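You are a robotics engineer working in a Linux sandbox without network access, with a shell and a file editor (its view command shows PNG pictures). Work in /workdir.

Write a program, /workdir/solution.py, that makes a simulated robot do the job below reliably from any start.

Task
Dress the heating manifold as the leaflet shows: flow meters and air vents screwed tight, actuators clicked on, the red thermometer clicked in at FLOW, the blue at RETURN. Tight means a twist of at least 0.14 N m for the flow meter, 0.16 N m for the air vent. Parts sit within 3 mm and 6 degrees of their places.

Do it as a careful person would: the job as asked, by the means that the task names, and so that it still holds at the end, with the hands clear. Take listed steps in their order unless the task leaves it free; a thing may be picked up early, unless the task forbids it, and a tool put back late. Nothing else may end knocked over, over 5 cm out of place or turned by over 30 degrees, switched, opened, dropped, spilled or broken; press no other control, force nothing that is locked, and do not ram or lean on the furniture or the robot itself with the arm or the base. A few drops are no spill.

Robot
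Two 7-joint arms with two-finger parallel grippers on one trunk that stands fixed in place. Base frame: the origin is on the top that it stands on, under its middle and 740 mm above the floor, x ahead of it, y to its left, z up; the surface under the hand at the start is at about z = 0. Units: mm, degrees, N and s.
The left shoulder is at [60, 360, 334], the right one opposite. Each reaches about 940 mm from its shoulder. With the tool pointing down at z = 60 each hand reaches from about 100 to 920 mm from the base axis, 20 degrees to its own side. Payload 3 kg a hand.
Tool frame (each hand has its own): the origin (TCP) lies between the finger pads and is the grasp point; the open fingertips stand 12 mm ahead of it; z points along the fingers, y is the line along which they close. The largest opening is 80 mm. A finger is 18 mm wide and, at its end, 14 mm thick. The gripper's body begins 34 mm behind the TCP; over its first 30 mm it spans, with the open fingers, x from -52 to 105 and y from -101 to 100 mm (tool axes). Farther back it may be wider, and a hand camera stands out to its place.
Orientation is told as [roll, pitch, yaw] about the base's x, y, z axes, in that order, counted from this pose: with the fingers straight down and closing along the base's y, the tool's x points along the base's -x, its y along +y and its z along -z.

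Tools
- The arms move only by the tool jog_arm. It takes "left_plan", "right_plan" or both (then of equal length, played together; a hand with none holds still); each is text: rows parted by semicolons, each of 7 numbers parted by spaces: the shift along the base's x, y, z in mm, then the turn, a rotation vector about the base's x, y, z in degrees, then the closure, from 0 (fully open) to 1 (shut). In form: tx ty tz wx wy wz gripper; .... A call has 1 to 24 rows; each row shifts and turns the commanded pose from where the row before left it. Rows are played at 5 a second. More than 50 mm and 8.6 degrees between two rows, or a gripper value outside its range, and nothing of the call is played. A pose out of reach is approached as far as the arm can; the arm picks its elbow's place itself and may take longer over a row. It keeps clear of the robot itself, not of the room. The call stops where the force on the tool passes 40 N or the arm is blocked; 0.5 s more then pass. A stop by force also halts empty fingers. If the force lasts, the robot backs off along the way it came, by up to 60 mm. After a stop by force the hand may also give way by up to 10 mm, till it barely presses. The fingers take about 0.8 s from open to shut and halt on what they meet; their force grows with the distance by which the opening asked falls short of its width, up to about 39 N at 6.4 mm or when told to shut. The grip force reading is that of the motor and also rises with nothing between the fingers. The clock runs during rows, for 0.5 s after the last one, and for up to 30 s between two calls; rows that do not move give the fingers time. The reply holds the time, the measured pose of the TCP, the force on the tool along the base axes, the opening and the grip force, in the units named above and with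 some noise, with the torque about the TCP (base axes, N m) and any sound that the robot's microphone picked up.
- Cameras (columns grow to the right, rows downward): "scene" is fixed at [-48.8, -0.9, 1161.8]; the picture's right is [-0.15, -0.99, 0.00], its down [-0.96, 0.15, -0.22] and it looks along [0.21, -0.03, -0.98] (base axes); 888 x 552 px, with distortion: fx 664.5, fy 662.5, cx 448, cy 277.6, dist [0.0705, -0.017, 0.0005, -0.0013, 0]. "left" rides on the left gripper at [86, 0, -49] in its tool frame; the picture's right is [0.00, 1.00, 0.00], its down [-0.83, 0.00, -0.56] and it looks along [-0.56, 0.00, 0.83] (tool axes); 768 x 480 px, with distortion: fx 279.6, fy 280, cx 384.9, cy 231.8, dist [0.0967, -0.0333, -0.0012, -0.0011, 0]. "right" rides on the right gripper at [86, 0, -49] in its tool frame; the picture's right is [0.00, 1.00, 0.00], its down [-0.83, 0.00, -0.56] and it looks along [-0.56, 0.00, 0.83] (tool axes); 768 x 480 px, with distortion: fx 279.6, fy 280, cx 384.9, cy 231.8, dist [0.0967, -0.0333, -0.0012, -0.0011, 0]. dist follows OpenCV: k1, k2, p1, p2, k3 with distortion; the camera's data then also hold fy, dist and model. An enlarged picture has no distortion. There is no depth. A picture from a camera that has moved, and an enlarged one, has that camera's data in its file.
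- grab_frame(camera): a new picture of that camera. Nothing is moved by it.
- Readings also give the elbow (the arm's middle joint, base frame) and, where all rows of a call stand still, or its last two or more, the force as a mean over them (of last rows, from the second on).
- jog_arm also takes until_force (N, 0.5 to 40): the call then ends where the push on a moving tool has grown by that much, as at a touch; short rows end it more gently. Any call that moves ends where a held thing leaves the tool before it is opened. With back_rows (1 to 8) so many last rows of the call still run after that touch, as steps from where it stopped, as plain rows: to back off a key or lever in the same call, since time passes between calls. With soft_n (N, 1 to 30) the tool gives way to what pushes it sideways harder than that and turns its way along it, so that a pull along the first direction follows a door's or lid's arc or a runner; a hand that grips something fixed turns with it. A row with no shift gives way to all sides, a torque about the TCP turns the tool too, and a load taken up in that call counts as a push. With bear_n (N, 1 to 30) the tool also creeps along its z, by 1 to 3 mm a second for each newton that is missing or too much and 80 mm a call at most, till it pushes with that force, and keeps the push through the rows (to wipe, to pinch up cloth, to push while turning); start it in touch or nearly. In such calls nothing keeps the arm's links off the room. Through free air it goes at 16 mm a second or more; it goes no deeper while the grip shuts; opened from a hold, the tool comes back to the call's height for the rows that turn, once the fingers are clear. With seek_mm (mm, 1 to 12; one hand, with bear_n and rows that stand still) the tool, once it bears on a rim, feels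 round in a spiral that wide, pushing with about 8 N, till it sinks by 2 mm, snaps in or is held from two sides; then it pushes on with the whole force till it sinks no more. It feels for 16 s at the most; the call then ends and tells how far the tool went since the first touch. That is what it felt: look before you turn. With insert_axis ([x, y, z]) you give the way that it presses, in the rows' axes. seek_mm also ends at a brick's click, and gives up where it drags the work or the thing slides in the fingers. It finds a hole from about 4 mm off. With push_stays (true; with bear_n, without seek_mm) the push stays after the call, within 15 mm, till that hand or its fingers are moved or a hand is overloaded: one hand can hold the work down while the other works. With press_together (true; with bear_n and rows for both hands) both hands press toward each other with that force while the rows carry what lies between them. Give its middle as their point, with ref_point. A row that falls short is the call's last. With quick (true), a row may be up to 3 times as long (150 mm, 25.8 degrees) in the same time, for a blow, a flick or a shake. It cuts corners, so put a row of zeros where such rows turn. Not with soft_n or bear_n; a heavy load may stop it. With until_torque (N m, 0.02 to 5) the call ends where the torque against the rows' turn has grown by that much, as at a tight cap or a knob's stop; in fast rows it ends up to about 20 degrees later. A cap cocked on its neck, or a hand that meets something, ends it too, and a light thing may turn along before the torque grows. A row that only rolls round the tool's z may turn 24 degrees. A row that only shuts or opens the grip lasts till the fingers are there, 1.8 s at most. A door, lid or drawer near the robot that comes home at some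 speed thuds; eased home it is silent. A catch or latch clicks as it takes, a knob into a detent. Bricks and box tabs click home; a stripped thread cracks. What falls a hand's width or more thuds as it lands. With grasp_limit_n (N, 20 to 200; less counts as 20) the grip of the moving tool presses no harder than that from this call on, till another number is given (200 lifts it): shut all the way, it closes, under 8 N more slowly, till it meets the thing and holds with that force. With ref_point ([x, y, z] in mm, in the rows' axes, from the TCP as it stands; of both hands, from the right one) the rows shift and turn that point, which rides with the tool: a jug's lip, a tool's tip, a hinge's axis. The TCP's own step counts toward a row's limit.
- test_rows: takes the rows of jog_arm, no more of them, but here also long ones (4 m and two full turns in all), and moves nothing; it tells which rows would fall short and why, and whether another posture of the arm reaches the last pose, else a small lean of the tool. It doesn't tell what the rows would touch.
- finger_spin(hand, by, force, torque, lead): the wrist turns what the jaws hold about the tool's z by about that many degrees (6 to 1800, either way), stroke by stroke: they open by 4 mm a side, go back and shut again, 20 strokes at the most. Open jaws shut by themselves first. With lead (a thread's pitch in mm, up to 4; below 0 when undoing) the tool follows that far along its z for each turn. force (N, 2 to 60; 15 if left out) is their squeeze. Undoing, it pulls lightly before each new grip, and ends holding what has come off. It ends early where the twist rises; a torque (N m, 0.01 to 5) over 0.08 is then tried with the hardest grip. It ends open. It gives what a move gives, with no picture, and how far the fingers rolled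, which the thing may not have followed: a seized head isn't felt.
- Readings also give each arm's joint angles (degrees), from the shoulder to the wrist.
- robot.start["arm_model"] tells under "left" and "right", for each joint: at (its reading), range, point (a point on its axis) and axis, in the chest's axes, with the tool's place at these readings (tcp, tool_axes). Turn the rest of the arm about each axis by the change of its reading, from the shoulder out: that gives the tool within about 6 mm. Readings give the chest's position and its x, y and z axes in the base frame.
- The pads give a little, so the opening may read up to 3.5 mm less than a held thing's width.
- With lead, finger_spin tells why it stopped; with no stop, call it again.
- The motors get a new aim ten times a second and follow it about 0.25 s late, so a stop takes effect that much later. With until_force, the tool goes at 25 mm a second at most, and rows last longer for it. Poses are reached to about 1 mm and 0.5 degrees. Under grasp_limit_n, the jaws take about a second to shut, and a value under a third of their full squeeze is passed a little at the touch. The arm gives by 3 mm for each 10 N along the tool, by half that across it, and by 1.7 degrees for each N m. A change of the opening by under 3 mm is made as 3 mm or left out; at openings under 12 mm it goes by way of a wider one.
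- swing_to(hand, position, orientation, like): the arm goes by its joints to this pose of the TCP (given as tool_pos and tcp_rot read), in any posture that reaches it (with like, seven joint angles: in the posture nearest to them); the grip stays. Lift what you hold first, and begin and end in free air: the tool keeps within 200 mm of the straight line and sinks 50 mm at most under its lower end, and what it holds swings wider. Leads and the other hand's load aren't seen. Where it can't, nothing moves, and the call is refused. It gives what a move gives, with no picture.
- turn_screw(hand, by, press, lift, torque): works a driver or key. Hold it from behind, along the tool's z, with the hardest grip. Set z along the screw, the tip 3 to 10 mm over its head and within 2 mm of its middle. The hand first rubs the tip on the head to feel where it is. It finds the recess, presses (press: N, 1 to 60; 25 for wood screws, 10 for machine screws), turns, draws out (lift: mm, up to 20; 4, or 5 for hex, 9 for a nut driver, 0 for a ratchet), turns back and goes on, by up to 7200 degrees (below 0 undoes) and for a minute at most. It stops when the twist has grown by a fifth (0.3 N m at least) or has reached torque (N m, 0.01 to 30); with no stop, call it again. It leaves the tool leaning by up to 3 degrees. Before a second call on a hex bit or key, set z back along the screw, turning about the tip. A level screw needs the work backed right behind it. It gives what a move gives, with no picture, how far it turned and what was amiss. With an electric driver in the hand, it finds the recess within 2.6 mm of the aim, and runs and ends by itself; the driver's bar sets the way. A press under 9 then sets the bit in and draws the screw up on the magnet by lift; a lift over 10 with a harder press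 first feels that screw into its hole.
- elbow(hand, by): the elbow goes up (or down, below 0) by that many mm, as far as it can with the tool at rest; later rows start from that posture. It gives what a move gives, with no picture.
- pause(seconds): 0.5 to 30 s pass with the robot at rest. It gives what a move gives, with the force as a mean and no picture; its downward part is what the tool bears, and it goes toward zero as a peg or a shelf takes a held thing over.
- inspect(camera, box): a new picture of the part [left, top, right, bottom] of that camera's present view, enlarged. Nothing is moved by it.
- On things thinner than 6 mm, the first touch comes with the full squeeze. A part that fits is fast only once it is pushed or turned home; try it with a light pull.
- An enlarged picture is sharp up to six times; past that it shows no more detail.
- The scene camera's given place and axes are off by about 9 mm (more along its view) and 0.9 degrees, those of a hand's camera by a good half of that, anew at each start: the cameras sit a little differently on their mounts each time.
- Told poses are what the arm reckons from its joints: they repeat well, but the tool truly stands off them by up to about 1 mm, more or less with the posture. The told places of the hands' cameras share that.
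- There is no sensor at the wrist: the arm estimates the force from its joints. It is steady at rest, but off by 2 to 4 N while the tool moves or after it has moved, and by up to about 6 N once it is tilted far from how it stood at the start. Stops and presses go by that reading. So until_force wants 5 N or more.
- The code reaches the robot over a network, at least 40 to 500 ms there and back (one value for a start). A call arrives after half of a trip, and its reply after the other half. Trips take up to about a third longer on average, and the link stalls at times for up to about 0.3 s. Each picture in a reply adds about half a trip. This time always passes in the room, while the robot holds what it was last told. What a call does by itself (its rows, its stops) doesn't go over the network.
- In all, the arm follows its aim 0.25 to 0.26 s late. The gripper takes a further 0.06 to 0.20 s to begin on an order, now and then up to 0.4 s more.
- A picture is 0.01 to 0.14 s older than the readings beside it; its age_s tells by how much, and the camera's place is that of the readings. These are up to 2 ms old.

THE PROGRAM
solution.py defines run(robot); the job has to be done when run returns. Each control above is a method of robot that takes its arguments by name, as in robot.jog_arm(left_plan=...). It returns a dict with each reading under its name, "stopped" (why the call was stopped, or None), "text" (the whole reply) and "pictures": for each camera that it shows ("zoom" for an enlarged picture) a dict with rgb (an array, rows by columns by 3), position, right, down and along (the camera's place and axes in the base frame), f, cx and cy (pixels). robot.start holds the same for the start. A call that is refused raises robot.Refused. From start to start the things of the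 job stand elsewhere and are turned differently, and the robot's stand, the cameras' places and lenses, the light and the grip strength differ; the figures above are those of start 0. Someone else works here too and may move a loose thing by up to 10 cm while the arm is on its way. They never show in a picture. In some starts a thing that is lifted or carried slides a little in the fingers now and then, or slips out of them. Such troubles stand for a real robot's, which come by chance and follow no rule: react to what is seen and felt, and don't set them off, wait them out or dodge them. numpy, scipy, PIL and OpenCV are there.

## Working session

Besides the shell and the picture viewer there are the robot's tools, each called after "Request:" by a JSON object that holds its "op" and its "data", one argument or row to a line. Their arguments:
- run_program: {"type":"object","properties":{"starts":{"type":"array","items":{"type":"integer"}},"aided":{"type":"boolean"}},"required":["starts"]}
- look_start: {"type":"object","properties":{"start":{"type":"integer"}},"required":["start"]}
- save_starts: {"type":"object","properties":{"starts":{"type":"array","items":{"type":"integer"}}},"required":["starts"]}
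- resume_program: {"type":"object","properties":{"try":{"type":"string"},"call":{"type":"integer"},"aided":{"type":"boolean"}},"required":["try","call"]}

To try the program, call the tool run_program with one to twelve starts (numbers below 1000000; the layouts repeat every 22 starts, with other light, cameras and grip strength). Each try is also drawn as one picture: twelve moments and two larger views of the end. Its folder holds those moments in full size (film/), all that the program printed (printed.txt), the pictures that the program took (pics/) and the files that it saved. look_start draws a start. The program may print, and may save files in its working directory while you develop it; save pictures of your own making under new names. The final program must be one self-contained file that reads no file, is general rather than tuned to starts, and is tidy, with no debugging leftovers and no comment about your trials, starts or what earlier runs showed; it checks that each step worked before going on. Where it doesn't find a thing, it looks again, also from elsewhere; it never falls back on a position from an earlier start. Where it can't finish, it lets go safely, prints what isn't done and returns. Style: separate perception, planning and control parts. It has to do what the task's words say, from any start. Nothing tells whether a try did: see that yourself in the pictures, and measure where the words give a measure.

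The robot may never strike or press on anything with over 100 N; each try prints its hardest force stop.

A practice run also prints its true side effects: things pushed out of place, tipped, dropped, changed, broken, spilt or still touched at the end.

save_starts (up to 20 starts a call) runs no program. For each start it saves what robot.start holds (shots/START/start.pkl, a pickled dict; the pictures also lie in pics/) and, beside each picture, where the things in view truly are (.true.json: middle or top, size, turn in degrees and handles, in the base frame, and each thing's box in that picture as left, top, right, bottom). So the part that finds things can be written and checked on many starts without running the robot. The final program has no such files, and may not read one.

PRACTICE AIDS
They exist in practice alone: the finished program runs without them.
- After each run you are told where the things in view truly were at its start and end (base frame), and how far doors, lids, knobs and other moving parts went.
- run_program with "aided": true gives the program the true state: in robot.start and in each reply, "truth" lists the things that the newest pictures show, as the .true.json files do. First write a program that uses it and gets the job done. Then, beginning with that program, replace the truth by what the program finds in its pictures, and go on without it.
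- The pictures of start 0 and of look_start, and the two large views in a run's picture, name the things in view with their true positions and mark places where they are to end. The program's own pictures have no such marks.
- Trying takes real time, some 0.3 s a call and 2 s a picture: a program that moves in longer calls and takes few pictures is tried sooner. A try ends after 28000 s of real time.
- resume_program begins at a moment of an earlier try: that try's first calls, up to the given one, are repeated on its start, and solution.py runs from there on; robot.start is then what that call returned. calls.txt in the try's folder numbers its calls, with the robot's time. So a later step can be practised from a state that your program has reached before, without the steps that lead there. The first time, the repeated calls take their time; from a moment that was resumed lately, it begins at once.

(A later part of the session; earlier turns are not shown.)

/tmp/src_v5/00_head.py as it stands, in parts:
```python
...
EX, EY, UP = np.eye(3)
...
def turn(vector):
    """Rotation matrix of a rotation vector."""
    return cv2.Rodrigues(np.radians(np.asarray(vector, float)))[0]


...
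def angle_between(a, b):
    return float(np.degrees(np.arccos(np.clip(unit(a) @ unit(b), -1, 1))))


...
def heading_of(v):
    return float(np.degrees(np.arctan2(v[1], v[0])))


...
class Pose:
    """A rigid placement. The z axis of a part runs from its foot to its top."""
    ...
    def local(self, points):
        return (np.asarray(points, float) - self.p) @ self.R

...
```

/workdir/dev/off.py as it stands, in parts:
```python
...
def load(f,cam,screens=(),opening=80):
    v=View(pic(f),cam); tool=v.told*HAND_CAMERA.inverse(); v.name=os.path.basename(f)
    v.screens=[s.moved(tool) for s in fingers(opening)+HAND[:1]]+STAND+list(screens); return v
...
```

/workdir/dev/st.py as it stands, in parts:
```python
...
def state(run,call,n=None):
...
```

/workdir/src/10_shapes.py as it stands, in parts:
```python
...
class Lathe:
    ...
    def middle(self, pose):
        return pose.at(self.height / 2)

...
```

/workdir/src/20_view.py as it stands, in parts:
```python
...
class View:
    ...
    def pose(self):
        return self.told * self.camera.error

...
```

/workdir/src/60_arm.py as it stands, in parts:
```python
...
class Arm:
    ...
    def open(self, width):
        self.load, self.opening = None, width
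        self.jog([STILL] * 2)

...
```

```bash
cd /workdir && cat dev/cover.py dev/cover2.py dev/eval_plan.py dev/st.py dev/log.py dev/t_job.py; ls dev
```

```text
# cover.py KIND N : rolled parts, and whether there is a grip for them
exec(open('/workdir/dev/eval_plan.py').read().split("if __name__")[0])
from collections import Counter
KIND={'a':ACTUATOR,'v':VENT,'m':METER,'r':RING,'c':COLLAR,'t':RED_DIAL}
def setup(n,kind):
    w=world_of(f'/workdir/dev/worlds/{n}.pkl'); S=leaflet_steps(w.manifold); i=max(i for i,s in enumerate(S) if s.kind is kind)
    w.parts=[Part(s.kind,s.pose,True) for s in S[:i]]; return w,S[i]
def names(w):
    N=['stand']*3+['base']*8+['bars']*4+['bracket']*2+['board','rack','back wall','east wall','next','sheet','props']; return N
def rolled(w,kind,rng):
    F=w.furniture(); O=Obstacles(F); m=w.manifold
    while True:
        p=np.array([rng.uniform(200,590),m.pose.p[1]+rng.uniform(-520,450),0]); h=rng.uniform(0,360)
        def at(p,h): return kind.resting(m.ground(p),h,kind.tilts[0] if kind not in (RING,COLLAR) else 0)
        def free(P): return O.gap(load_points(kind,P.shifted(.6*UP)),far=1)>0
        if not free(at(p,h)): continue
        far=rng.exponential(110 if kind in (ACTUATOR,VENT) else 70); way=direction(h+90) if kind in (ACTUATOR,VENT) else direction(rng.uniform(0,360)); lev=m.ground(p)[2]
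        for d in np.arange(0,min(far,450),2):
            q=p+2*way
            if m.ground(q)[2]>lev or not free(at(q,h)):
                if rng.random()<.6:   # it pivots into line with what it met
                    for _ in range(25):
                        c=[(pp,hh) for hh in (h+3,h-3) for pp in [p+1.0*way] if free(at(pp,hh)) and m.ground(pp)[2]<=lev]
                        if not c: break
                        p,h=c[0]
                b=p-rng.choice([0,0,rng.uniform(0,15)])*way
                if free(at(b,h)): p=b
                break
            p=q; lev=m.ground(p)[2]
        if p[0]<-80: continue
        P=at(p,h); pts=load_points(kind,P.shifted(.6*UP)); D=[s.distance(pts).min() for s in F]; N=names(w)
        near=N[int(np.argmin(D))] if min(D)<40 else 'open'
        if lev==10: x=m.pose.local(p)[0]; near='between' if 16<x<74 else 'on board'
        return P,near
LAY=sorted(int(os.path.basename(f)[:-4]) for f in glob.glob('/workdir/dev/worlds/*.pkl'))
def trial(a):
    k,i=a; kind=KIND[k]; rng=np.random.default_rng(i); n=LAY[i%len(LAY)]; w,seat=setup(n,kind); P,near=rolled(w,kind,rng)
    part=Part(kind,P); w.parts.append(part); t=time.time()
    s=0 if near=='open' and abs(P.p[1])<560 else Planner(w,seat).strain(part,P,3)
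    return i,n,near,s,part.middle,heading_of(P.axis),w.manifold.pose.local(part.middle),time.time()-t
if __name__=='__main__':
    for k in sys.argv[1]:
        with Pool(2) as p: R=p.map(trial,[(k,i) for i in range(int(sys.argv[2]))],chunksize=4)
        tot=Counter(r[2] for r in R); bad=Counter(r[2] for r in R if r[3]==np.inf)
        print(KIND[k].name,'no grip: %d of %d'%(sum(bad.values()),len(R)),{n:f'{bad[n]}/{t}' for n,t in tot.most_common()},'max time %.1f'%max(r[-1] for r in R))
        pickle.dump(R,open(f'/tmp/cover_{k}.pkl','wb'))
        if len(sys.argv)>3:
            for r in sorted(R,key=lambda r:r[2]):
                if r[3]==np.inf: print('   ',r[0],r[1],r[2],r[4].round(),round(r[5]),'local',r[6].round()[:2])
# dense grip families on the cases without a grip
exec(open("/workdir/dev/cover.py").read().rsplit("if __name__",1)[0])
DIM={'a':dict(cross=[(41,h) for h in (7,16,26,36,43)],pinch=[(34,56)],ab=(-6,0,5),lat=(0,6,-6,12,-12)),
     'v':dict(cross=[(32,h) for h in (20,28,38)]+[(27,7)],pinch=[(54,56)],ab=(0,5,9),lat=(0,6,-6)),
     'm':dict(cross=[(16,h) for h in (30,40,50)]+[(24,5),(24,14)],pinch=[(54,58)],ab=(4,9),lat=(0,5,-5))}
def family(k,P):
    kind=KIND[k]; D=DIM[k]; out=[]
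    for width,h in D['cross']:
        for skew,roll,tilt in grid((0,20,-20,40,-40),(0,12,-12,24,-24),(90,-90,70,-70,110,-110,130,-50,145,-35,50,35,-130,25,155)):
            above=kind.resting(np.zeros(3),0,kind.tilts[0]).at(h)[2]
            g=Grip(width,h,tilt,ground_room(kind.tilts[0]-abs(tilt),above,roll,width),kind.tilts[0],skew,roll)
            if g.ahead>11.5 or g.straddle>76: continue
            for t in g.taking(kind,P): out.append((g.cost+abs(h-26)/40,t,g.straddle,('X',h,tilt,skew,roll,round(g.ahead))))
    hd=heading_of(P.axis)
    for side,skew,lean,ab,lat,roll in grid([90,-90],[0,12,-12,24,-24],[-30,-24,-12,0,12,24,35,45,55,62,70],D['ab'],D['lat'],(0,12,-12)):
        R=turn((hd+side+skew)*UP)@turn(lean*EY)@turn(roll*EX)@TOOL_DOWN
        out.append((.8+abs(skew)/50+abs(lat)/20+abs(roll)/30+abs(lean)/200,Pose(kind.middle(P)+ab*UP+lat*direction(hd+90),R),D['pinch'][0][1]+abs(skew)/2,('P',lean,skew,ab,lat,roll)))
    return sorted(out,key=lambda e:e[0])
def t2(a):
    k,i=a; kind=KIND[k]; rng=np.random.default_rng(i); n=LAY[i%len(LAY)]; w,seat=setup(n,kind); P,near=rolled(w,kind,rng); res=[]; F=family(k,P); why=Counter()
    for sd in HANDS:
        r=Reach(w,sd,w.things())
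        if np.linalg.norm((P.p-r.chain.shoulder)[:2])>900: continue
        got=set()
        for c,t,st,tag in F:
            if tag[0] in got: continue
            room=r.room(t,st)
            if not room: continue
            why[sd+' room']+=1
            if s:=r._stop(t,st,65,0): res.append((sd[0],*[x if isinstance(x,str) else int(x) for x in tag],round(float(s.cost),1))); got.add(tag[0])
    return i,n,near,kind.middle(P).round().astype(int)[:2].tolist(),round(heading_of(P.axis)),res or dict(why)
if __name__=='__main__':
    k=sys.argv[1]; R=pickle.load(open(f'/tmp/cover_{k}.pkl','rb'))
    with Pool(2) as p:
        for o in p.imap(t2,[(k,r[0]) for r in sorted(R,key=lambda r:r[2]) if r[3]==np.inf]): print(*o,flush=True)
exec(open('/workdir/dev/off.py').read())
from multiprocessing import Pool
def world_of(f):
    D=pickle.load(open(f,'rb')); s=start(D['start']%22)
    w=World({h:Chain(s['arm_model'][h],Pose(s['chest position'],np.transpose(s['chest axes']))) for h in HANDS})
    w.manifold=Manifold(Pose(*D['manifold'])); w.leaflet=Pose(*D['leaflet']); w.surveyed=True; w.joints={h:w.parked(h) for h in HANDS}
    w.parts=[Part([k for k in KINDS if k.name==n][0],Pose(p,R)) for n,p,R in D['parts']]
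    for p in w.parts:
        t=p.kind.settled(angle_between(p.pose.axis,UP))
        if not 20<t<70: p.pose=p.kind.resting(w.manifold.ground(p.middle),heading_of(p.pose.axis),t)
    return w
def show(w,mv,routes=True):
    c=max(mv.pick.cost,mv.put.cost); sd=mv.side; k=mv.part.kind; g=mv.grip; rs=[]; was=mv.part.pose.p
    w.joints[other(sd)]=w.parked(other(sd))
    if routes:
        r1=Router(w,sd,hand_points(round(mv.pick.opening))).route(w.joints[sd],mv.pick.joints); w.parts.remove(mv.part)
        r2=1 if isinstance(g,Hook) else Router(w,sd,np.vstack([hand_points(g.width),load_points(k,mv.held)])).route(mv.pick.joints,mv.put.joints); w.joints[sd]=mv.put.joints; w.parts.append(mv.part)
    mv.part.pose=mv.goal if mv.seat or isinstance(g,Hook) else k.resting(w.manifold.ground(k.middle(mv.goal)),heading_of(mv.goal.axis),k.settled(g.release)); mv.part.seated=bool(mv.seat)
    if mv.seat: mv.seat.part=mv.part; mv.part.pose=mv.seat.pose
    if routes: rs=r1,r2,Router(w,sd,hand_points(round(mv.put.opening))).route(w.joints[sd],w.parked(sd))
    gs='DRAG%s'%(mv.goal.p-was)[:2].round() if isinstance(g,Hook) else f'P{g.above:g}' if isinstance(g,Pinch) else (f'{g.tilt:g}' if g.tilt else '')+(f's{g.skew:g}' if g.skew else '')+(f'r{g.roll:g}' if g.roll else '')
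    return ' '+sd[0].upper()+(k.name.split()[-1][0] if k not in DIALS else 'T')+('' if mv.seat else '^' if mv.goal.axis[2]>.8 else '~')+gs+(f'({mv.pick.cost:.1f},{mv.put.cost:.1f})' if c>1.5 else '')+''.join(f'!R{i}' for i,r in enumerate(rs,1) if r is None)
def desc(L): return str([(p.middle.round().astype(int).tolist()[:2],round(heading_of(p.pose.axis)),round(angle_between(p.pose.axis,UP))) for p in L])
def one(f):
    w=world_of(f); o=os.path.basename(f)[:-4]+': '; t0=time.time(); worst=0; A=Agenda(w); n=0
    while A.todo and n<45:
        n+=1; t=time.time(); mv=A.next_move(); worst=max(worst,time.time()-t)
        if mv is None:
            seat=A.todo[0]; o+=f' **NO {seat.name} '+desc(w.loose(seat.kind))
            for p in w.loose(seat.kind): w.parts.remove(p)
            for s in A.todo:
                if s.kind is seat.kind: s.part=Part(s.kind,s.pose,True); w.parts.append(s.part)
        else: o+=show(w,mv)
    return o+f'  [{n} moves {time.time()-t0:.0f}s max {worst:.0f}s]'
if __name__=='__main__':
    fs=sorted(glob.glob('/workdir/dev/worlds/*.pkl'),key=lambda f:int(os.path.basename(f)[:-4]))
    with Pool(2) as p:
        for o in p.imap(one,[f for f in fs if len(sys.argv)<2 or os.path.basename(f)[:-4] in sys.argv]): print(o,flush=True)
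exec(open('/workdir/dev/off.py').read())
KN={k.name:k for k in KINDS}
def state(run,call,n=None):
    f=glob.glob(f'/workdir/runs/{run}*/state{call:04d}.pkl')[0] if call else glob.glob(f'/workdir/runs/{run}*/world.pkl')[0]
    D=pickle.load(open(f,'rb')); s=start(int(run.split('start')[1])%22)
    w=World({h:Chain(s['arm_model'][h],Pose(s['chest position'],np.transpose(s['chest axes']))) for h in HANDS})
    w.manifold=Manifold(Pose(*D['manifold'])); w.leaflet=Pose(*D['leaflet']); w.surveyed=True; w.joints={h:w.parked(h) for h in HANDS}
    w.parts=[Part(KN[n],Pose(p,Q),s,x) for (n,p,Q),s,x in zip(D['parts'],D['seated'],D['perched'])]
    A=Agenda(w)
    for s,i in zip(A.seats,D.get('seats',[])): s.part=None if i is None else w.parts[i]
    return w,A
def cams_of(run,call):
    D=pickle.load(open(glob.glob(f'/workdir/runs/{run}*/state{call:04d}.pkl')[0],'rb')); C={}
    for h,e in D['cams'].items(): c=C[h]=Camera(); c.error=Pose(*e[:2]); c.table=e[2]
    return C
def view_of(run,call,cam,w,opening=60):
    f=[f for f in glob.glob(f'/workdir/runs/{run}*/pics/*.png') if int(os.path.basename(f).split('_')[0])==call][0]
    return load(f,cam,w.furniture(),opening)
def view_of(run,call,cam,w,opening=60):
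    d=glob.glob(f'/workdir/runs/{run}*')[0]
    calls=[int(l.split()[0]) for l in open(d+'/calls.txt') if l.split() and l.split()[-1] in('inspect','grab_frame')]
    fs=sorted((f for f in glob.glob(d+'/pics/*.png') if '/000_' not in f),key=lambda f:int(os.path.basename(f).split('_')[0]))
    return load(fs[calls.index(call)],cam,w.furniture(),opening)
def survey_views(run):
    """the calibrated pictures of a logged run's survey"""
    w,A=state(run,0); d=glob.glob(f'/workdir/runs/{run}*')[0]; D=pickle.load(open(d+'/world.pkl','rb')); C={}
    for h,e in D['cams'].items(): c=C[h]=Camera(); c.error=Pose(*e[:2]); c.table=e[2]
    last=int(re.search(r'\[(\d+)\] RECOUNT',open(d+'/log.txt').read())[1])
    n=sum(1 for l in open(d+'/calls.txt') if l.split() and l.split()[-1] in('inspect','grab_frame') and int(l.split()[0])<=last)
    fs=sorted((f for f in glob.glob(d+'/pics/*.png') if '/000_' not in f),key=lambda f:int(os.path.basename(f).split('_')[0]))[:n]
    W=[load(f,C[f[:-4].split('_')[-1]],w.manifold.solids) for f in fs if f[:-4].split('_')[-1] in C]
    return w,W

# ---------------- development only ----------------
import pickle,time,os,json
np.set_printoptions(precision=1,suppress=True,linewidth=200)
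LOG=open('log.txt','w'); NC=[0]; STATE={}
def log(*a): print(f'[{NC[0]}]',*a,file=LOG,flush=True)
_call=Link.__call__
def spy(self,name,**k):
    NC[0]+=1
    try: r=_call(self,name,**k)
    except Trouble as e:
        NC[0]-=1; log('REFUSED',name,k.get('hand'),k.get('position'),k.get('like'),'from',self.readings.get(str(k.get('hand'))+'_joint angles')); raise
    if r.get('truth'): STATE['truth']=r['truth']
    opts={a:b for a,b in k.items() if a not in('left_plan','right_plan','position','orientation','like','hand','camera','box','insert_axis')}
    if 'time' in r:
        sd=k.get('hand') or ('left' if 'left_plan' in k else 'right')
        notes=[l for l in r['text'].split('\n') if l.strip() and not l.startswith(('left_','right_','time','chest','truth','stops so far','head pan')) and 'joints allow' not in l]
        if opts or r.get('stopped') or notes or 1: log('*' if opts or notes else ' ',name,sd[0],opts or '','t=%.0f'%r['time'],np.array(r[sd+'_tool_pos']),'F',np.array(r[sd+'_wrist_force']),'w',r[sd+'_grip_width'],'q7',r[sd+'_joint angles'][6],'T',r[sd+'_torque'][2],' | '.join(notes)[:400])
    return r
Link.__call__=spy
def wrap(name,fmt):
    f=globals()[name]
    def g(*a,**k):
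        r=f(*a,**k); log(' ',name,fmt(a,r)); STATE.setdefault('seen',[]).append((NC[0],name,a,r)); dump_seen(name,a,r); return r
    globals()[name]=g
def dump_seen(name,a,r):
    v=a[0][0] if isinstance(a[0],list) else a[0]; shape=a[1]; P=r[0] if isinstance(r,tuple) else a[2].shifted(r)
    im=(255*(v.rgb/255.)**.8).astype('u1').copy(); px,seen=v.look(shape.edges(P,v.pose.p,1.5)[0])
    for u in px[seen]: cv2.circle(im,(int(u[0]*16),int(u[1]*16)),22,(0,255,0),-1,cv2.LINE_AA,4)
    cv2.imwrite(f'o{NC[0]:04d}_{name[7:]}.jpg',im[::-1,::-1,::-1]); STATE['seen'].clear()
wrap('locate_resting',lambda a,r:f'{a[1].name} d={a[1].middle(r[0])-a[1].middle(a[2])} ang={angle_between(r[0].axis,a[2].axis):.1f} s={r[1]:.2f}')
wrap('locate_held',lambda a,r:f'd={(a[1].middle(r[0])-a[1].middle(a[2]))@a[3].R} ang={turn_vector(turn_onto(a[2].axis,r[0].axis))@a[3].R} s={r[1]:.2f}')
wrap('locate_guide',lambda a,r:f'd={r}')
wrap('locate_fitted',lambda a,r:f'{a[1].name} d={r[0].p-a[2].p} ang={angle_between(r[0].axis,UP):.1f} s={r[1]:.2f}')
KN={k.name:k for k in KINDS}
def save_state(c,seats=()):
    w=c.world; P=lambda p:(p.p,p.R)
    pickle.dump(dict(manifold=P(w.manifold.pose),leaflet=P(w.leaflet),parts=[(p.kind.name,*P(p.pose)) for p in w.parts],seated=[p.seated for p in w.parts],perched=[p.perched for p in w.parts],
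      seats=[w.parts.index(s.part) if s.part in w.parts else None for s in seats],
      cams={h:(a.camera.error.p,a.camera.error.R,a.camera.table,*P(a.manifold.pose)) for h,a in c.arms.items()}),open('world.pkl' if not os.path.exists('world.pkl') else f'state{NC[0]:04d}.pkl','wb'))
def resumed(robot):
    """a crew in the state named in dev/resume.json"""
    if 'arm_model' in robot.start and robot.start['time']==0: return None,None
    R=json.load(open('/workdir/dev/resume.json')); s0=pickle.load(open(f"/workdir/shots/{R['start']%22}/start.pkl",'rb')); D=pickle.load(open('/workdir/runs/'+R['state'],'rb'))
    for k in ('arm_model','chest position','chest axes'): robot.start.setdefault(k,s0[k])
    robot.start['pictures']=s0['pictures'] if 'left' not in robot.start.get('pictures',{}) else robot.start['pictures']; NC[0]=R['call']
    c=Crew(robot); w=c.world; w.manifold=Manifold(Pose(*D['manifold'])); w.leaflet=Pose(*D['leaflet']); w.surveyed=True
    w.parts=[Part(KN[n],Pose(p,Q),s) for (n,p,Q),s in zip(D['parts'],D.get('seated',[False]*30))]
    for h,a in c.arms.items():
        e=D['cams'][h]; a.camera.error=Pose(*e[:2]); a.camera.table=e[2]; a.manifold=Manifold(Pose(*e[3:]))
    for p,x in zip(w.parts,D.get('perched',[])): p.perched=x
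    seats=leaflet_steps(w.manifold)
    for s,i in zip(seats,D.get('seats',[])): s.part=None if i is None else w.parts[i]
    return c,seats
def truth_near(name,p):
    L=[t for t in STATE.get('truth',[]) if name in t['name']]
    return min(L,key=lambda t:np.linalg.norm(np.array(t['centre'][:2])-p[:2])) if L else None
_om=outline_match
def outline_match(*a):
    r=_om(*a); log('CALIB',round(r,2),a[0][0].camera.error.p); return r
import traceback
_carry=Job._carry_out
def carry(self,mv):
    save_state(self.crew,self.agenda.seats); g=mv.grip
    log('MOVE',mv.seat.name if mv.seat else mv.part.kind.name+(' ^' if mv.goal.axis[2]>.8 else ' ~'),mv.side,f'h{g.height:g} t{g.tilt:g} s{g.skew:g} r{g.roll:g}' if isinstance(g,Grip) else 'hook' if isinstance(g,Hook) else f'pinch{g.above}',mv.part.middle,f'tilt {angle_between(mv.part.pose.axis,UP):.0f}','->',mv.part.kind.middle(mv.goal),f'cost {mv.pick.cost:.1f} {mv.put.cost:.1f} cpu {time.process_time():.0f}')
    _carry(self,mv)
Job._carry_out=carry
_T=Trouble.__init__
def _ti(self,*a): _T(self,*a); log('TROUBLE',*a)
Trouble.__init__=_ti
_rc=Crew._recount
def rc(self,*a,**k):
    old=list(self.world.parts); _rc(self,*a,**k)
    d=lambda p:(p.kind.name,p.middle.round().tolist(),round(angle_between(p.pose.axis,UP)))
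    log('RECOUNT gone',[d(p) for p in old if p not in self.world.parts],'new',[d(p) for p in self.world.parts if p not in old] if old else len(self.world.parts),'missing',[k.name for k in self.world.missing()],f'cpu {time.process_time():.0f}')
Crew._recount=rc
if os.path.exists('/workdir/dev/hook.py'): exec(open('/workdir/dev/hook.py').read())
def run(robot):
    c,seats=resumed(robot); job=Job(robot)
    try:
        if c is None: job.work()
        else:
            job.crew,job.world=c,c.world; job.agenda=Agenda(c.world); job.agenda.seats=seats
            while job.agenda.todo: job._fill(job.agenda.todo[0])
    except Trouble as t: print('Giving up',t); log(traceback.format_exc())
    try: job.let_go(); job.withdraw()
    except Trouble as t: print('withdraw',t)
    job.report(); print('calls',NC[0],'t',job.crew.link.readings['time'],'cpu',round(time.process_time()))
L
base.py
cal.py
cal2.py
collect.py
cover.py
cover2.py
d_left0.npy
d_left0b.npy
eval_find.py
eval_held.py
eval_plan.py
fit0.py
fit_manifold.py
held_cases.py
jm.py
lathe_tmp.py
lg.sh
log.py
meas.py
mk.sh
mont.py
off.py
ortho.py
overlay_fix.py
resume.json
see.py
shape_fit.py
slips.py
st.py
sub.py
t_j.py
t_job.py
t_mech.py
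t_pos.py
t_survey.py
t_x.py
t_x2.py
t_x_tight.py
tight.py
why.py
why2.py
worlds
x_base.py
```

```bash
cd /workdir && export OMP_NUM_THREADS=1 OPENBLAS_NUM_THREADS=1 && cat dev/off.py | head -40; cat dev/mk.sh; cat > /tmp/q.py <<'E'
exec(open('/workdir/dev/st.py').read())
for run,call in (('044_start58',1025),('044_start59',1156)):
    w,A=state(run,call)
    for p in w.parts:
        if not p.seated: print(run,p.kind.name,p.middle.round(),round(heading_of(p.pose.axis)),round(angle_between(p.pose.axis,UP)),'leaflet-local',(Pose(w.leaflet.p,turn(heading_of(w.leaflet.R[:,0])*UP)).local(p.middle)).round(), heading_of(w.leaflet.R[:,0]))
E
python3 /tmp/q.py; ls runs/044_start58/state* | tail -8; ls runs/044_start59/state* | tail -5; grep -E "MOVE|TROUBLE|RECOUNT" runs/044_start58/log.txt | tail -22 | cut -c1-220;  grep -E "MOVE|TROUBLE|RECOUNT" runs/044_start59/log.txt | tail -12 | cut -c1-220
```

```text
"""offline helpers"""
import glob,json,os,pickle,time,sys
from PIL import Image
exec(''.join(open(f).read() for f in sorted(glob.glob('/workdir/src/[0-8]*.py'))))
np.set_printoptions(precision=2,suppress=True,linewidth=170)
def pic(f):
    j=json.load(open(f[:-4]+'.json')); j['rgb']=np.array(Image.open(f).convert('RGB')); return j
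def load(f,cam,screens=(),opening=80):
    v=View(pic(f),cam); tool=v.told*HAND_CAMERA.inverse(); v.name=os.path.basename(f)
    v.screens=[s.moved(tool) for s in fingers(opening)+HAND[:1]]+STAND+list(screens); return v
def draw(v,bodies,solids=(),gamma=.8,up=1):
    im=(255*(v.rgb/255.)**gamma).astype('u1'); im=cv2.resize(im,None,fx=up,fy=up,interpolation=cv2.INTER_CUBIC)
    def dots(P,col):
        px,seen=v.look(P)
        for u in (px[seen]+.5)*up-.5: cv2.circle(im,(int(u[0]*16),int(u[1]*16)),10,col,-1,cv2.LINE_AA,4)
    for shape,pose in bodies: dots(shape.edges(pose,v.pose.p,max(1,3/up/v.scale(pose.p)))[0],(0,255,0))
    for s in solids:
        P=s.surface(4); L=np.abs(s.pose.local(P))/s.half
        dots(P[(((L>.999).sum(1)>=2) if not s.cylinder else (L[:,2]>.999)&(np.hypot(L[:,0],L[:,1])>.99))&(P[:,2]>-1)],(255,0,255))
    return im
def mont(ims,cols,scale=1,out='/workdir/v/m.png',rot=True):
    ims=[cv2.resize(i[::-1,::-1] if rot else i,None,fx=scale,fy=scale,interpolation=cv2.INTER_AREA) for i in ims]; h=max(i.shape[0] for i in ims); w=max(i.shape[1] for i in ims)
    M=np.zeros((h*-(-len(ims)//cols),w*cols,3),'u1')
    for k,i in enumerate(ims): M[k//cols*h:k//cols*h+i.shape[0],k%cols*w:k%cols*w+i.shape[1]]=i
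    Image.fromarray(M).save(out)
def start(n): return pickle.load(open(f'/workdir/shots/{n}/start.pkl','rb'))
class Fake:
    """kinematic stand-in for the robot"""
    class Refused(Exception): pass
    def __init__(s,n):
        s.start=start(n); s.r={k:v for k,v in s.start.items() if k not in('pictures','arm_model')}; s.n=0
        s.ch={h:Chain(s.start['arm_model'][h],Pose(s.start['chest position'],np.transpose(s.start['chest axes']))) for h in HANDS}
    def swing_to(s,hand,position,orientation,like):
        s.n+=1; s.r=dict(s.r); s.r.update({hand+'_tool_pos':position,hand+'_tcp_rot':orientation,hand+'_joint angles':like}); return s.r
    def jog_arm(s,**k): return s.r
    def grab_frame(s,camera): print('   pic',camera,np.round(s.r[camera+'_tool_pos']),np.round(s.r[camera+'_tcp_rot']),np.round(s.r[camera+'_joint angles']),s.n); return {'pictures':s.start['pictures']}
    def inspect(s,camera,box): return {'pictures':{'zoom':s.start['pictures'][camera]}}
def survey_of(d):
    """calibrated views of a survey run"""
    cams={h:Camera() for h in HANDS}; W=[];Z=[]; last=None
#!/bin/bash
# mk.sh tail.py : library parts plus a tail -> solution.py
cd /workdir; cat src/[0-8]*.py "$@" > solution.py; python3 -m py_compile solution.py
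044_start58 actuator [ 156. -422.   20.] 102 90 leaflet-local [-379. -235.   20.] 1.565384576339554
044_start58 actuator [379. 201.  26.] 180 0 leaflet-local [-139.  382.   26.] 1.565384576339554
044_start59 actuator [480. 347.  20.] 0 90 leaflet-local [-25. 357.  20.] 1.0489770171716155
runs/044_start58/state0805.pkl
runs/044_start58/state0827.pkl
runs/044_start58/state0900.pkl
runs/044_start58/state0922.pkl
runs/044_start58/state0948.pkl
runs/044_start58/state0970.pkl
runs/044_start58/state0996.pkl
runs/044_start58/state1025.pkl
runs/044_start59/state1085.pkl
runs/044_start59/state1105.pkl
runs/044_start59/state1133.pkl
runs/044_start59/state1156.pkl
runs/044_start59/state1175.pkl
[696] MOVE adapter ring ^ left h9.5 t15 s0 r0 [ 179.8 -178.7    5.5] tilt 0 -> [480.  200.    5.5] cost 0.8 0.1 cpu 110
[717] MOVE adapter ring 2 left h14 t0 s0 r0 [479.9 200.4   5.5] tilt 0 -> [ 283.9 -115.2   72. ] cost 0.1 0.7 cpu 112
[737] MOVE adapter ring ^ right h14.3 t55 s0 r0 [ 185.2 -448.8    5.5] tilt 0 -> [ 280.  -400.     5.5] cost 0.1 0.3 cpu 121
[756] MOVE adapter ring 3 left h14 t0 s0 r0 [ 279.5 -399.9    5.5] tilt 0 -> [ 283.9 -165.2   72. ] cost 0.7 0.7 cpu 123
[783] MOVE adapter ring ^ right h14.3 t55 s0 r0 [ 144.3 -233.6    5.5] tilt 0 -> [180.   50.    5.5] cost 0.3 0.5 cpu 128
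[805] MOVE adapter ring 4 left h14 t0 s0 r0 [179.4  50.2   5.5] tilt 0 -> [ 283.9 -215.2   72. ] cost 0.6 0.7 cpu 130
[827] MOVE actuator 1 right h38 t0 s0 r0 [ 396.3 -375.9   26.5] tilt 0 -> [283.9 -65.2  93. ] cost 0.5 0.1 cpu 131
[839] TROUBLE the actuator slipped out of the fingers
[846] RECOUNT gone [] new [] missing ['actuator'] cpu 136
[900] RECOUNT gone [] new [('actuator', [156.0, -422.0, 20.0], 90)] missing [] cpu 150
[900] MOVE actuator ^ left h35 t70 s0 r0 [526.8 348.7  20.5] tilt 90 -> [480.  350.   26.5] cost 0.2 0.2 cpu 151
[922] MOVE actuator 1 left h38 t0 s0 r0 [477.8 351.8  26.5] tilt 0 -> [283.9 -65.2  93. ] cost 0.1 0.0 cpu 153
[948] MOVE actuator ^ right h35 t70 s0 r0 [ 444.7 -453.9   20.5] tilt 90 -> [ 530.  -550.    26.5] cost 1.0 0.6 cpu 156
[970] MOVE actuator 2 right h38 t0 s0 r0 [ 530.  -550.8   26.5] tilt 0 -> [ 283.9 -115.2   93. ] cost 0.0 0.6 cpu 158
[996] MOVE actuator ^ right h35 t70 s0 r0 [ 375.5 -550.4   20.5] tilt 90 -> [380.  200.   26.5] cost 1.4 0.4 cpu 167
[1010] TROUBLE swing_to was refused: it found no way there; nothing moved
[1012] TROUBLE swing_to was refused: it found no way there; nothing moved
[1025] MOVE actuator 3 left h38 t0 s0 r0 [378.8 200.6  26.5] tilt 0 -> [ 283.9 -165.2   93. ] cost 0.1 0.0 cpu 169
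[1103] RECOUNT gone [] new [] missing [] cpu 174
[1153] RECOUNT gone [] new [] missing [] cpu 176
[1206] RECOUNT gone [] new [] missing [] cpu 178
[1206] TROUBLE there is no actuator that the arms can get at
[1021] TROUBLE the actuator slipped out of the fingers
[1030] RECOUNT gone [] new [] missing ['actuator'] cpu 132
[1085] RECOUNT gone [] new [] missing ['actuator'] cpu 144
[1085] MOVE actuator ^ right h35 t70 s0 r15 [ 393.7 -289.4   20.5] tilt 90 -> [ 480.  -350.    26.5] cost 2.0 0.3 cpu 144
[1105] MOVE actuator 2 right h38 t0 s0 r0 [ 480.6 -349.4   26.5] tilt 0 -> [284.3 -14.4  93. ] cost 0.1 0.0 cpu 146
[1133] MOVE actuator ~ left h26 t90 s0 r0 [ 264.2 -273.1   20.5] tilt 90 -> [480.  350.   20.5] cost 0.5 0.2 cpu 148
[1156] MOVE actuator ^ left h35 t70 s0 r0 [480.3 347.   20.5] tilt 90 -> [480.  350.   26.5] cost 0.2 0.3 cpu 149
[1175] MOVE actuator 3 left h38 t0 s0 r0 [480.3 349.9  26.5] tilt 0 -> [284.3 -64.4  93. ] cost 0.1 0.0 cpu 151
[1253] RECOUNT gone [] new [] missing ['actuator'] cpu 167
[1303] RECOUNT gone [] new [] missing ['actuator'] cpu 182
[1356] RECOUNT gone [] new [] missing ['actuator'] cpu 192
[1356] TROUBLE there is no actuator that the arms can get at
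```

```bash
cd /workdir && export OMP_NUM_THREADS=1 OPENBLAS_NUM_THREADS=1 && cat > /tmp/q2.py <<'E'
import pickle
from collections import Counter
for k in 'avm':
    R=pickle.load(open(f'/tmp/cover_{k}.pkl','rb')); tot=Counter(r[2] for r in R); bad=Counter(r[2] for r in R if r[3]==float('inf'))
    print(k,{n:f'{bad[n]}/{t}' for n,t in tot.most_common()})
E
python3 /tmp/q2.py; cat dev/slips.py | head -30; python3 dev/slips.py 2>&1 | tail -50 | cut -c1-220
```

```text
a {'open': '0/246', 'board': '13/66', 'sheet': '14/45', 'base': '11/13', 'back wall': '8/10', 'rack': '2/8', 'stand': '2/4', 'next': '1/3', 'between': '2/2', 'east wall': '0/1', 'on board': '0/1', 'props': '1/1'}
v {'open': '0/245', 'board': '5/66', 'sheet': '6/41', 'rack': '5/12', 'base': '8/10', 'back wall': '6/9', 'between': '5/6', 'stand': '1/4', 'next': '0/3', 'on board': '1/2', 'props': '2/2'}
m {'open': '0/254', 'board': '4/72', 'sheet': '2/40', 'rack': '1/10', 'between': '6/7', 'props': '4/5', 'base': '2/4', 'east wall': '0/3', 'on board': '1/2', 'next': '0/1', 'back wall': '1/1', 'stand': '1/1'}
import glob,re,numpy as np
num=lambda s:np.array([float(x) for x in re.findall(r'-?\d+\.?\d*',s)])
for f in sorted(glob.glob('runs/*/log.txt')):
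    L=open(f).read().split('\n')
    if not L or not L[0].startswith(('[1]','[0]')): continue
    for i,l in enumerate(L):
        m=re.search(r'TROUBLE the (.*) slipped',l)
        if not m: continue
        kind=m[1]; p=num(re.search(r't=\d+ \[([^\]]*)\]',L[i-1])[1]); mv=[x for x in L[:i] if 'MOVE' in x]
        end=None
        for x in L[i:]:
            if 'RECOUNT' in x:
                new=x.split(' new ')[1].split('missing')[0]
                k=re.search(r"\('"+kind+r"', \[([^\]]*)\], (\d+)",new)
                if k: end=(num(k[1]),k[2]); break
        print(f[5:16],l.split()[0],kind[:12].ljust(12),L[i-1].split()[2][:5],p,'->',end, None if end is None else round(np.linalg.norm((end[0]-p)[:2])), re.search(r'(left|right) \S+( t\S+)?',mv[-1])[0] if mv else '')
026_start22 [303] flow meter   swing [379.4 235.8 110.6] -> None None right h42 t72
026_start22 [525] locking coll swing [235.2 -35.7 111.6] -> None None left h20 t0.0
026_start22 [802] actuator     swing [ 317.2 -516.3   86.5] -> None None right h35 t70
035_start27 [62] air vent     jog_a [ 467.9 -206.4   81.1] -> (array([ 428., -213.,   27.]), '0') 40 left h28 t110
035_start27 [238] flow meter   jog_a [533.6 240.1  81.7] -> (array([490., 275.,  11.]), '97') 56 left h42 t72
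035_start27 [293] flow meter   jog_a [475.6 285.3  81.3] -> (array([495., 284.,  11.]), '97') 19 right h42 t72
035_start27 [1089] red thermome l [386.   76.1 151.2] -> (array([452., 265.,  16.]), '180') 200 left h25 t60
035_start27 [1539] actuator     swing [ 448.  -239.2  184.4] -> (array([ 484., -229.,   26.]), '180') 37 left h35 t70
039_start44 [230] flow meter   jog_a [374.6 -65.2 168.9] -> None None left h44 t0
039_start44 [282] flow meter   jog_a [376.  -62.9 169. ] -> None None left h44 t0
039_start44 [326] flow meter   jog_a [375.5 -64.5 168.3] -> None None left h44 t0
039_start44 [573] air vent     swing [ 462.5 -201.5  117. ] -> (array([ 465., -202.,   27.]), '0') 3 left h37 t0
039_start44 [619] air vent     swing [ 383.6 -228.7  131.9] -> None None left h37 t0
039_start44 [667] air vent     jog_a [ 375.3 -226.   158.2] -> None None left h37 t0
039_start44 [769] air vent     jog_a [ 371.4 -228.   131.3] -> None None left h37 t0
039_start50 [321] flow meter   jog_a [385.3 -65.1 171.2] -> (array([446., 205.,  11.]), '97') 277 right h44 t0
039_start50 [413] flow meter   swing [378.1 -63.4 155.1] -> (array([254., 105.,  11.]), '97') 209 right h44 t0
039_start50 [934] flow meter   jog_a [ 386.3 -156.2  138.7] -> (array([393., 206.,  11.]), '97') 362 right h44 t0
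039_start50 [1100] flow meter   swing [450.9 136.5 121.4] -> (array([393., 206.,  11.]), '97') 90 left h44 t0
039_start50 [2396] adapter ring jog_a [ 216.9 -197.6   80.5] -> (array([ 210., -209.,    6.]), '0') 13 left h9.5 t-15
041_start44 [312] flow meter   swing [303.  268.6  80.9] -> (array([168., 233.,  11.]), '97') 140 right h42 t72
041_start44 [739] adapter ring jog_a [483.6 300.5  39.7] -> (array([479., 301.,   6.]), '0') 5 left h9.5 t25
041_start54 [62] flow meter   swing [249.1 191.4 120.8] -> (array([187., 193.,  11.]), '97') 62 right h11 t110
044_start56 [351] air vent     swing [491.1 342.3  77.6] -> (array([439., 368.,  16.]), '90') 58 left h34 t70
044_start56 [810] actuator     jog_a [ 479.2 -499.2   75.4] -> (array([ 478., -508.,   26.]), '0') 9 right h38 t0
044_start58 [339] flow meter   swing [267.3 197.1 161.1] -> (array([254., 191.,  11.]), '97') 15 right h42 t72
044_start58 [839] actuator     swing [ 399.3 -376.4  177.4] -> (array([ 156., -422.,   20.]), '90') 248 right h38 t0
044_start59 [223] flow meter   swing [403.3 354.5  78.6] -> (array([300., 312.,  11.]), '97') 112 left h42 t72
044_start59 [241] flow meter   jog_a [302.2 329.5  59.8] -> (array([312., 324.,  11.]), '97') 11 left h42 t72
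044_start59 [268] flow meter   swing [423.3 566.5  62.1] -> (array([365., 639.,  11.]), '97') 93 left h42 t72
044_start59 [299] flow meter   jog_a [441.4 561.7  49.1] -> (array([428., 549.,  11.]), '97') 18 left h42 t72
044_start59 [337] flow meter   swing [509.3 426.5 197. ] -> (array([468., 469.,  11.]), '97') 59 left h44 t0
044_start59 [772] locking coll jog_a [480.  350.   55.9] -> (array([480., 349.,   8.]), '0') 1 left h20 t0
044_start59 [1021] actuator     jog_a [ 574.  -337.    85.4] -> None None right h35 t70
044_start60 [125] flow meter   jog_a [446.5 544.9  46.1] -> (array([430., 544.,  11.]), '97') 17 left h42 t72
044_start60 [214] flow meter   jog_a [475.2 236.7  40.6] -> (array([459., 240.,  11.]), '97') 17 left h46 t-90
044_start60 [668] adapter ring jog_a [ 180.  -200.3   78.4] -> (array([ 183., -201.,    6.]), '0') 3 left h14 t0
```

```bash
cd /workdir && ls runs/044_start59/ | grep -v "^o\|^state"; cat src/30_find.py; sed -n 1,200p runs/044_start59/*.txt 2>/dev/null | grep -i -A30 "true" | head -5
```

```text
calls.txt
film
film.png
log.txt
pics
printed.txt
solution.py
world.pkl
LIKELY, SURE = 0.45, 0.75
IN_PLACE = np.zeros((1, 3))


def colour_match(view, kind, pose, shifts):
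    """For each shift of a pose: how well the part's faces have their colours, and how much of them is in sight."""
    points, colours, areas = kind.skin(pose, view.pose.p, 3.5)
    pixels, seen = view.look(points + shifts[:, None])
    agree = np.take_along_axis(sample(view.colours, pixels), colours[None, :, None], 2)[..., 0]
    weights = seen * areas / np.sqrt(np.bincount(colours, areas))[colours]
    return np.sum(agree * weights, 1) / (weights.sum(1) + 1e-6), seen @ areas / areas.sum()


def edge_match(view, kind, pose, shifts, tolerance):
    """For each shift of a pose: how much of the part's outline lies on edges of the picture."""
    points, tangents = kind.edges(pose, view.pose.p, 3.5)
    pixels, seen = view.look(points + shifts[:, None])
    scale = view.scale(kind.middle(pose))
    blur = max(tolerance * scale, 1.0)
    normals = across(view, points, tangents) * 1.3 * blur
    tones = view.tones(blur * 0.8)
    over, along = (np.linalg.norm(sample(tones, pixels + way) - sample(tones, pixels - way), axis=2)
                   for way in (normals, normals[:, ::-1] * [1, -1]))
    flat = pixels[len(shifts) // 2] / scale
    weights = seen / np.sum(ramp(np.linalg.norm(flat - flat[:, None], axis=2), 3, 0), 1)
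    return np.sum(ramp(over - 2 * along, 0.01, 0.1) * weights, 1) / (weights.sum(1) + 1e-6)


def likeness(view, kind, pose, shifts=IN_PLACE, tolerance=0.7):
    """For each shift of a pose: how well the picture shows the part there (0 to 1), and how much of it is in sight."""
    colour, in_sight = colour_match(view, kind, pose, shifts)
    return np.sqrt(colour * edge_match(view, kind, pose, shifts, tolerance)), in_sight


def best_views(views, kind, pose, count):
    """The views that show most of a part, and show it largest."""
    probes = pose(grid([-kind.radius, kind.radius], [-kind.radius, kind.radius], [0.3, 0.9]) * [0.7, 0.7, kind.height])
    merits = []
    for view in views:
        steep = unit(view.pose.p - pose.p)[2]
        merits.append(view.look(probes)[1].mean() ** 3 * view.scale(pose.p) * ramp(steep, 0.2, 0.8))
    return [views[i] for i in np.argsort(merits)[::-1][:count] if merits[i] > 0.25 * max(merits) > 0]


def judge(views, kind, pose, shifts=IN_PLACE, tolerance=0.7):
    """The likeness over several views, for each shift."""
    if not views:
        return np.zeros(len(shifts))
    scores, weights = np.moveaxis([likeness(view, kind, pose, shifts, tolerance) for view in views], 1, 0)
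    return np.sum(scores * weights ** 2, 0) / np.maximum(np.sum(weights ** 2, 0), 0.3 * len(views))


def refine(views, shape, pose, spreads, reaches, frame=np.eye(3)):
    """Fits a pose to the pictures. The spreads are those of its shift and its turn, in the axes of frame."""
    middle = pose.at(shape.height / 2)

    def place(numbers):
        return pose.turned(turn(frame @ numbers[3:]), middle).shifted(frame @ numbers[:3])

    return place(fit(lambda numbers: [(view, shape, place(numbers)) for view in views], spreads, reaches))


def refine_resting(views, kind, pose, manifold, reaches=(2.5, 1.8, 1.2, 0.8)):
    """Fits a part that rests on the ground. Only a thermometer may lean on something at an angle of its own."""
    tilt = kind.settled(angle_between(pose.axis, UP))
    if 20 < tilt < 70:
        return refine(views, kind, pose, (4, 4, 2, 8, 8, 10), reaches)
    fitted = refine(views, kind, pose, (4, 4, 0.4, 0.4, 0.4, 10), reaches)
    return kind.resting(manifold.ground(kind.middle(fitted)), heading_of(fitted.axis), tilt)


def colour_peaks(views, colour, level, size, cells):
    """The cells over which the views agree most on a colour at some height."""
    total, count = np.zeros((2, *cells.shape[:2]), np.float32)
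    for view in views:
        pixels, seen = view.look(cells + level * UP)
        total += sample(view.colours, pixels)[..., colour] * seen
        count += seen
    pitch = np.linalg.norm(cells[0, 0] - cells[0, 1])
    share = cv2.GaussianBlur(total / np.maximum(count, 1), (0, 0), 0.75 * size / pitch)
    return cells[(share >= cv2.dilate(share, np.ones((7, 7)))) & (share > 0.08)]


def guesses(views, kind, tilt, manifold, cells):
    """Rough poses of what might be parts of a kind that rest at a tilt."""
    colour, height = kind.mark
    shifts = grid(*[span(max(8, 0.7 * kind.radius), 2)] * 2, [0])
    poses = [kind.resting(np.zeros(3), heading, tilt) for heading in range(0, 360 if tilt % 180 else 1, 15)]
    for peak in colour_peaks(views, colour, poses[0].at(height)[2], kind.radius, cells):
        placed = [pose.shifted(manifold.ground(peak) - pose.at(height) * [1, 1, 0]) for pose in poses]
        chosen = best_views(views, kind, placed[0], 2)
        if judge(chosen, kind, placed[0], shifts, 2.0).max() < 0.15:
            continue
        scores = np.array([judge(chosen, kind, pose, shifts, 1.5) for pose in placed])
        best = scores.max(1)
        for i in np.argsort(best)[::-1]:
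            if best[i] > max(0.3, 0.8 * best.max()) and best[i] >= max(best[i - 1], best[(i + 1) % len(best)]):
                yield placed[i].shifted(shifts[scores[i].argmax()])


def sunk_in(kind, pose, solids):
    """Whether a part would stand inside one of the solids."""
    core = pose(np.outer([kind.mark[1], 0.75 * kind.height], UP))
    return any(solid.distance(core).min() < 4 for solid in solids)


def find_parts(views, manifold, kinds, middle, reach, taken):
    """Lists (score, kind, pose) for the loose parts near a place and outside the taken room, the surest first."""
    xs, ys = (middle[i] + span(reach[i], 3) for i in range(2))
    cells = grid(xs, ys, [0]).reshape(len(xs), len(ys), 3)
    found = []
    for kind, tilt in ((kind, tilt) for kind in kinds for tilt in (0.0, *kind.tilts)):
        for pose in guesses(views, kind, tilt, manifold, cells):
            if manifold.on_table(pose.p) and not sunk_in(kind, pose, taken):
                chosen = best_views(views, kind, pose, 4)
                pose = refine_resting(chosen, kind, pose, manifold)
                found.append((float(judge(chosen, kind, pose)[0]), kind, pose))
    kept, taken = [], list(taken)
    for score, kind, pose in sorted(found, key=lambda entry: -entry[0]):
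        if score > LIKELY and not sunk_in(kind, pose, taken):
            kept.append((score, kind, pose))
            taken += [solid.moved(pose) for solid in kind.solids]
    return kept


def is_gone(views, kind, pose):
    """Whether the pictures have a good sight of a part's place and do not show it there."""
    clear = [view for view in best_views(views, kind, pose, 3)
             if likeness(view, kind, pose)[1][0] > 0.9 and view.scale(pose.p) > 0.7]
    shifts = grid(span(3, 1.5), span(3, 1.5), [0])
    return bool(clear) and max(judge([view], kind, pose, shifts).max() for view in clear) < 0.8 * LIKELY


def locate_resting(views, kind, pose, manifold):
    """The exact pose of a part that rests about where it is expected, and how sure that is."""
    shifts = grid(span(6, 1), span(6, 1), [0])
    pose = pose.shifted(shifts[judge(views, kind, pose, shifts, 1.0).argmax()])
    pose = refine_resting(views, kind, pose, manifold, (2, 1.5, 1, 0.7, 0.5))
    return pose, float(judge(views, kind, pose, tolerance=0.5)[0])


def locate_held(view, kind, pose, tool):
    """The exact pose of a part between the fingers, where it may have slid or swung, and how sure that is.
    A grey part is told by its outline alone, since what lies behind it is often grey as well."""

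    def merit(candidate, shifts, tolerance):
        colour = 1.0 if kind.mark[0] == PALE else colour_match(view, kind, candidate, shifts)[0]
        slide = np.linalg.norm(kind.middle(candidate) + shifts - kind.middle(pose), axis=1)
        return (np.sqrt(colour) * edge_match(view, kind, candidate, shifts, tolerance)
                - slide / 80 - angle_between(candidate.axis, pose.axis) / 150)

    shifts, starts = grid(span(8, 1), [0], span(11, 1)) @ tool.R.T, []
    for swing in span(20, 5):
        swung = pose.turned(turn(swing * tool.R[:, 1]), tool.p)
        merits = merit(swung, shifts, 0.7)
        starts.append((merits.max(), swung.shifted(shifts[merits.argmax()])))
    starts = [pose] + [start for _, start in sorted(starts, key=lambda entry: -entry[0])[:4]]
    fits = [refine([view], kind, start, (3, 0.7, 3, 0.7, 4, 0.7), (2, 1.5, 1, 0.7, 0.5, 0.4), tool.R) for start in starts]
    best = max(fits, key=lambda fitted: merit(fitted, IN_PLACE, 0.3)[0])
    return best, float(edge_match(view, kind, best, IN_PLACE, 0.4)[0])


def locate_guide(view, shape, pose):
    """The shift over the table that puts a stud, a well or a fitted part where the picture shows it."""
    return refine([view], shape, pose, (1.5, 1.5, 0.1, 0.1, 0.1, 0.1), (2, 1.5, 1, 0.7, 0.5)).p - pose.p


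def locate_fitted(view, kind, pose):
    """The pose of a part on its guide, where it may stand too high, and how sure that is."""
    rises = grid([0], [0], np.arange(-2, 16, 0.5))
    pose = pose.shifted(rises[judge([view], kind, pose, rises, 0.5).argmax()])
    pose = refine([view], kind, pose, (0.3, 0.3, 2, 1, 1, 0.1), (1.2, 0.8, 0.6, 0.4))
    return pose, float(judge([view], kind, pose, tolerance=0.5)[0])
```

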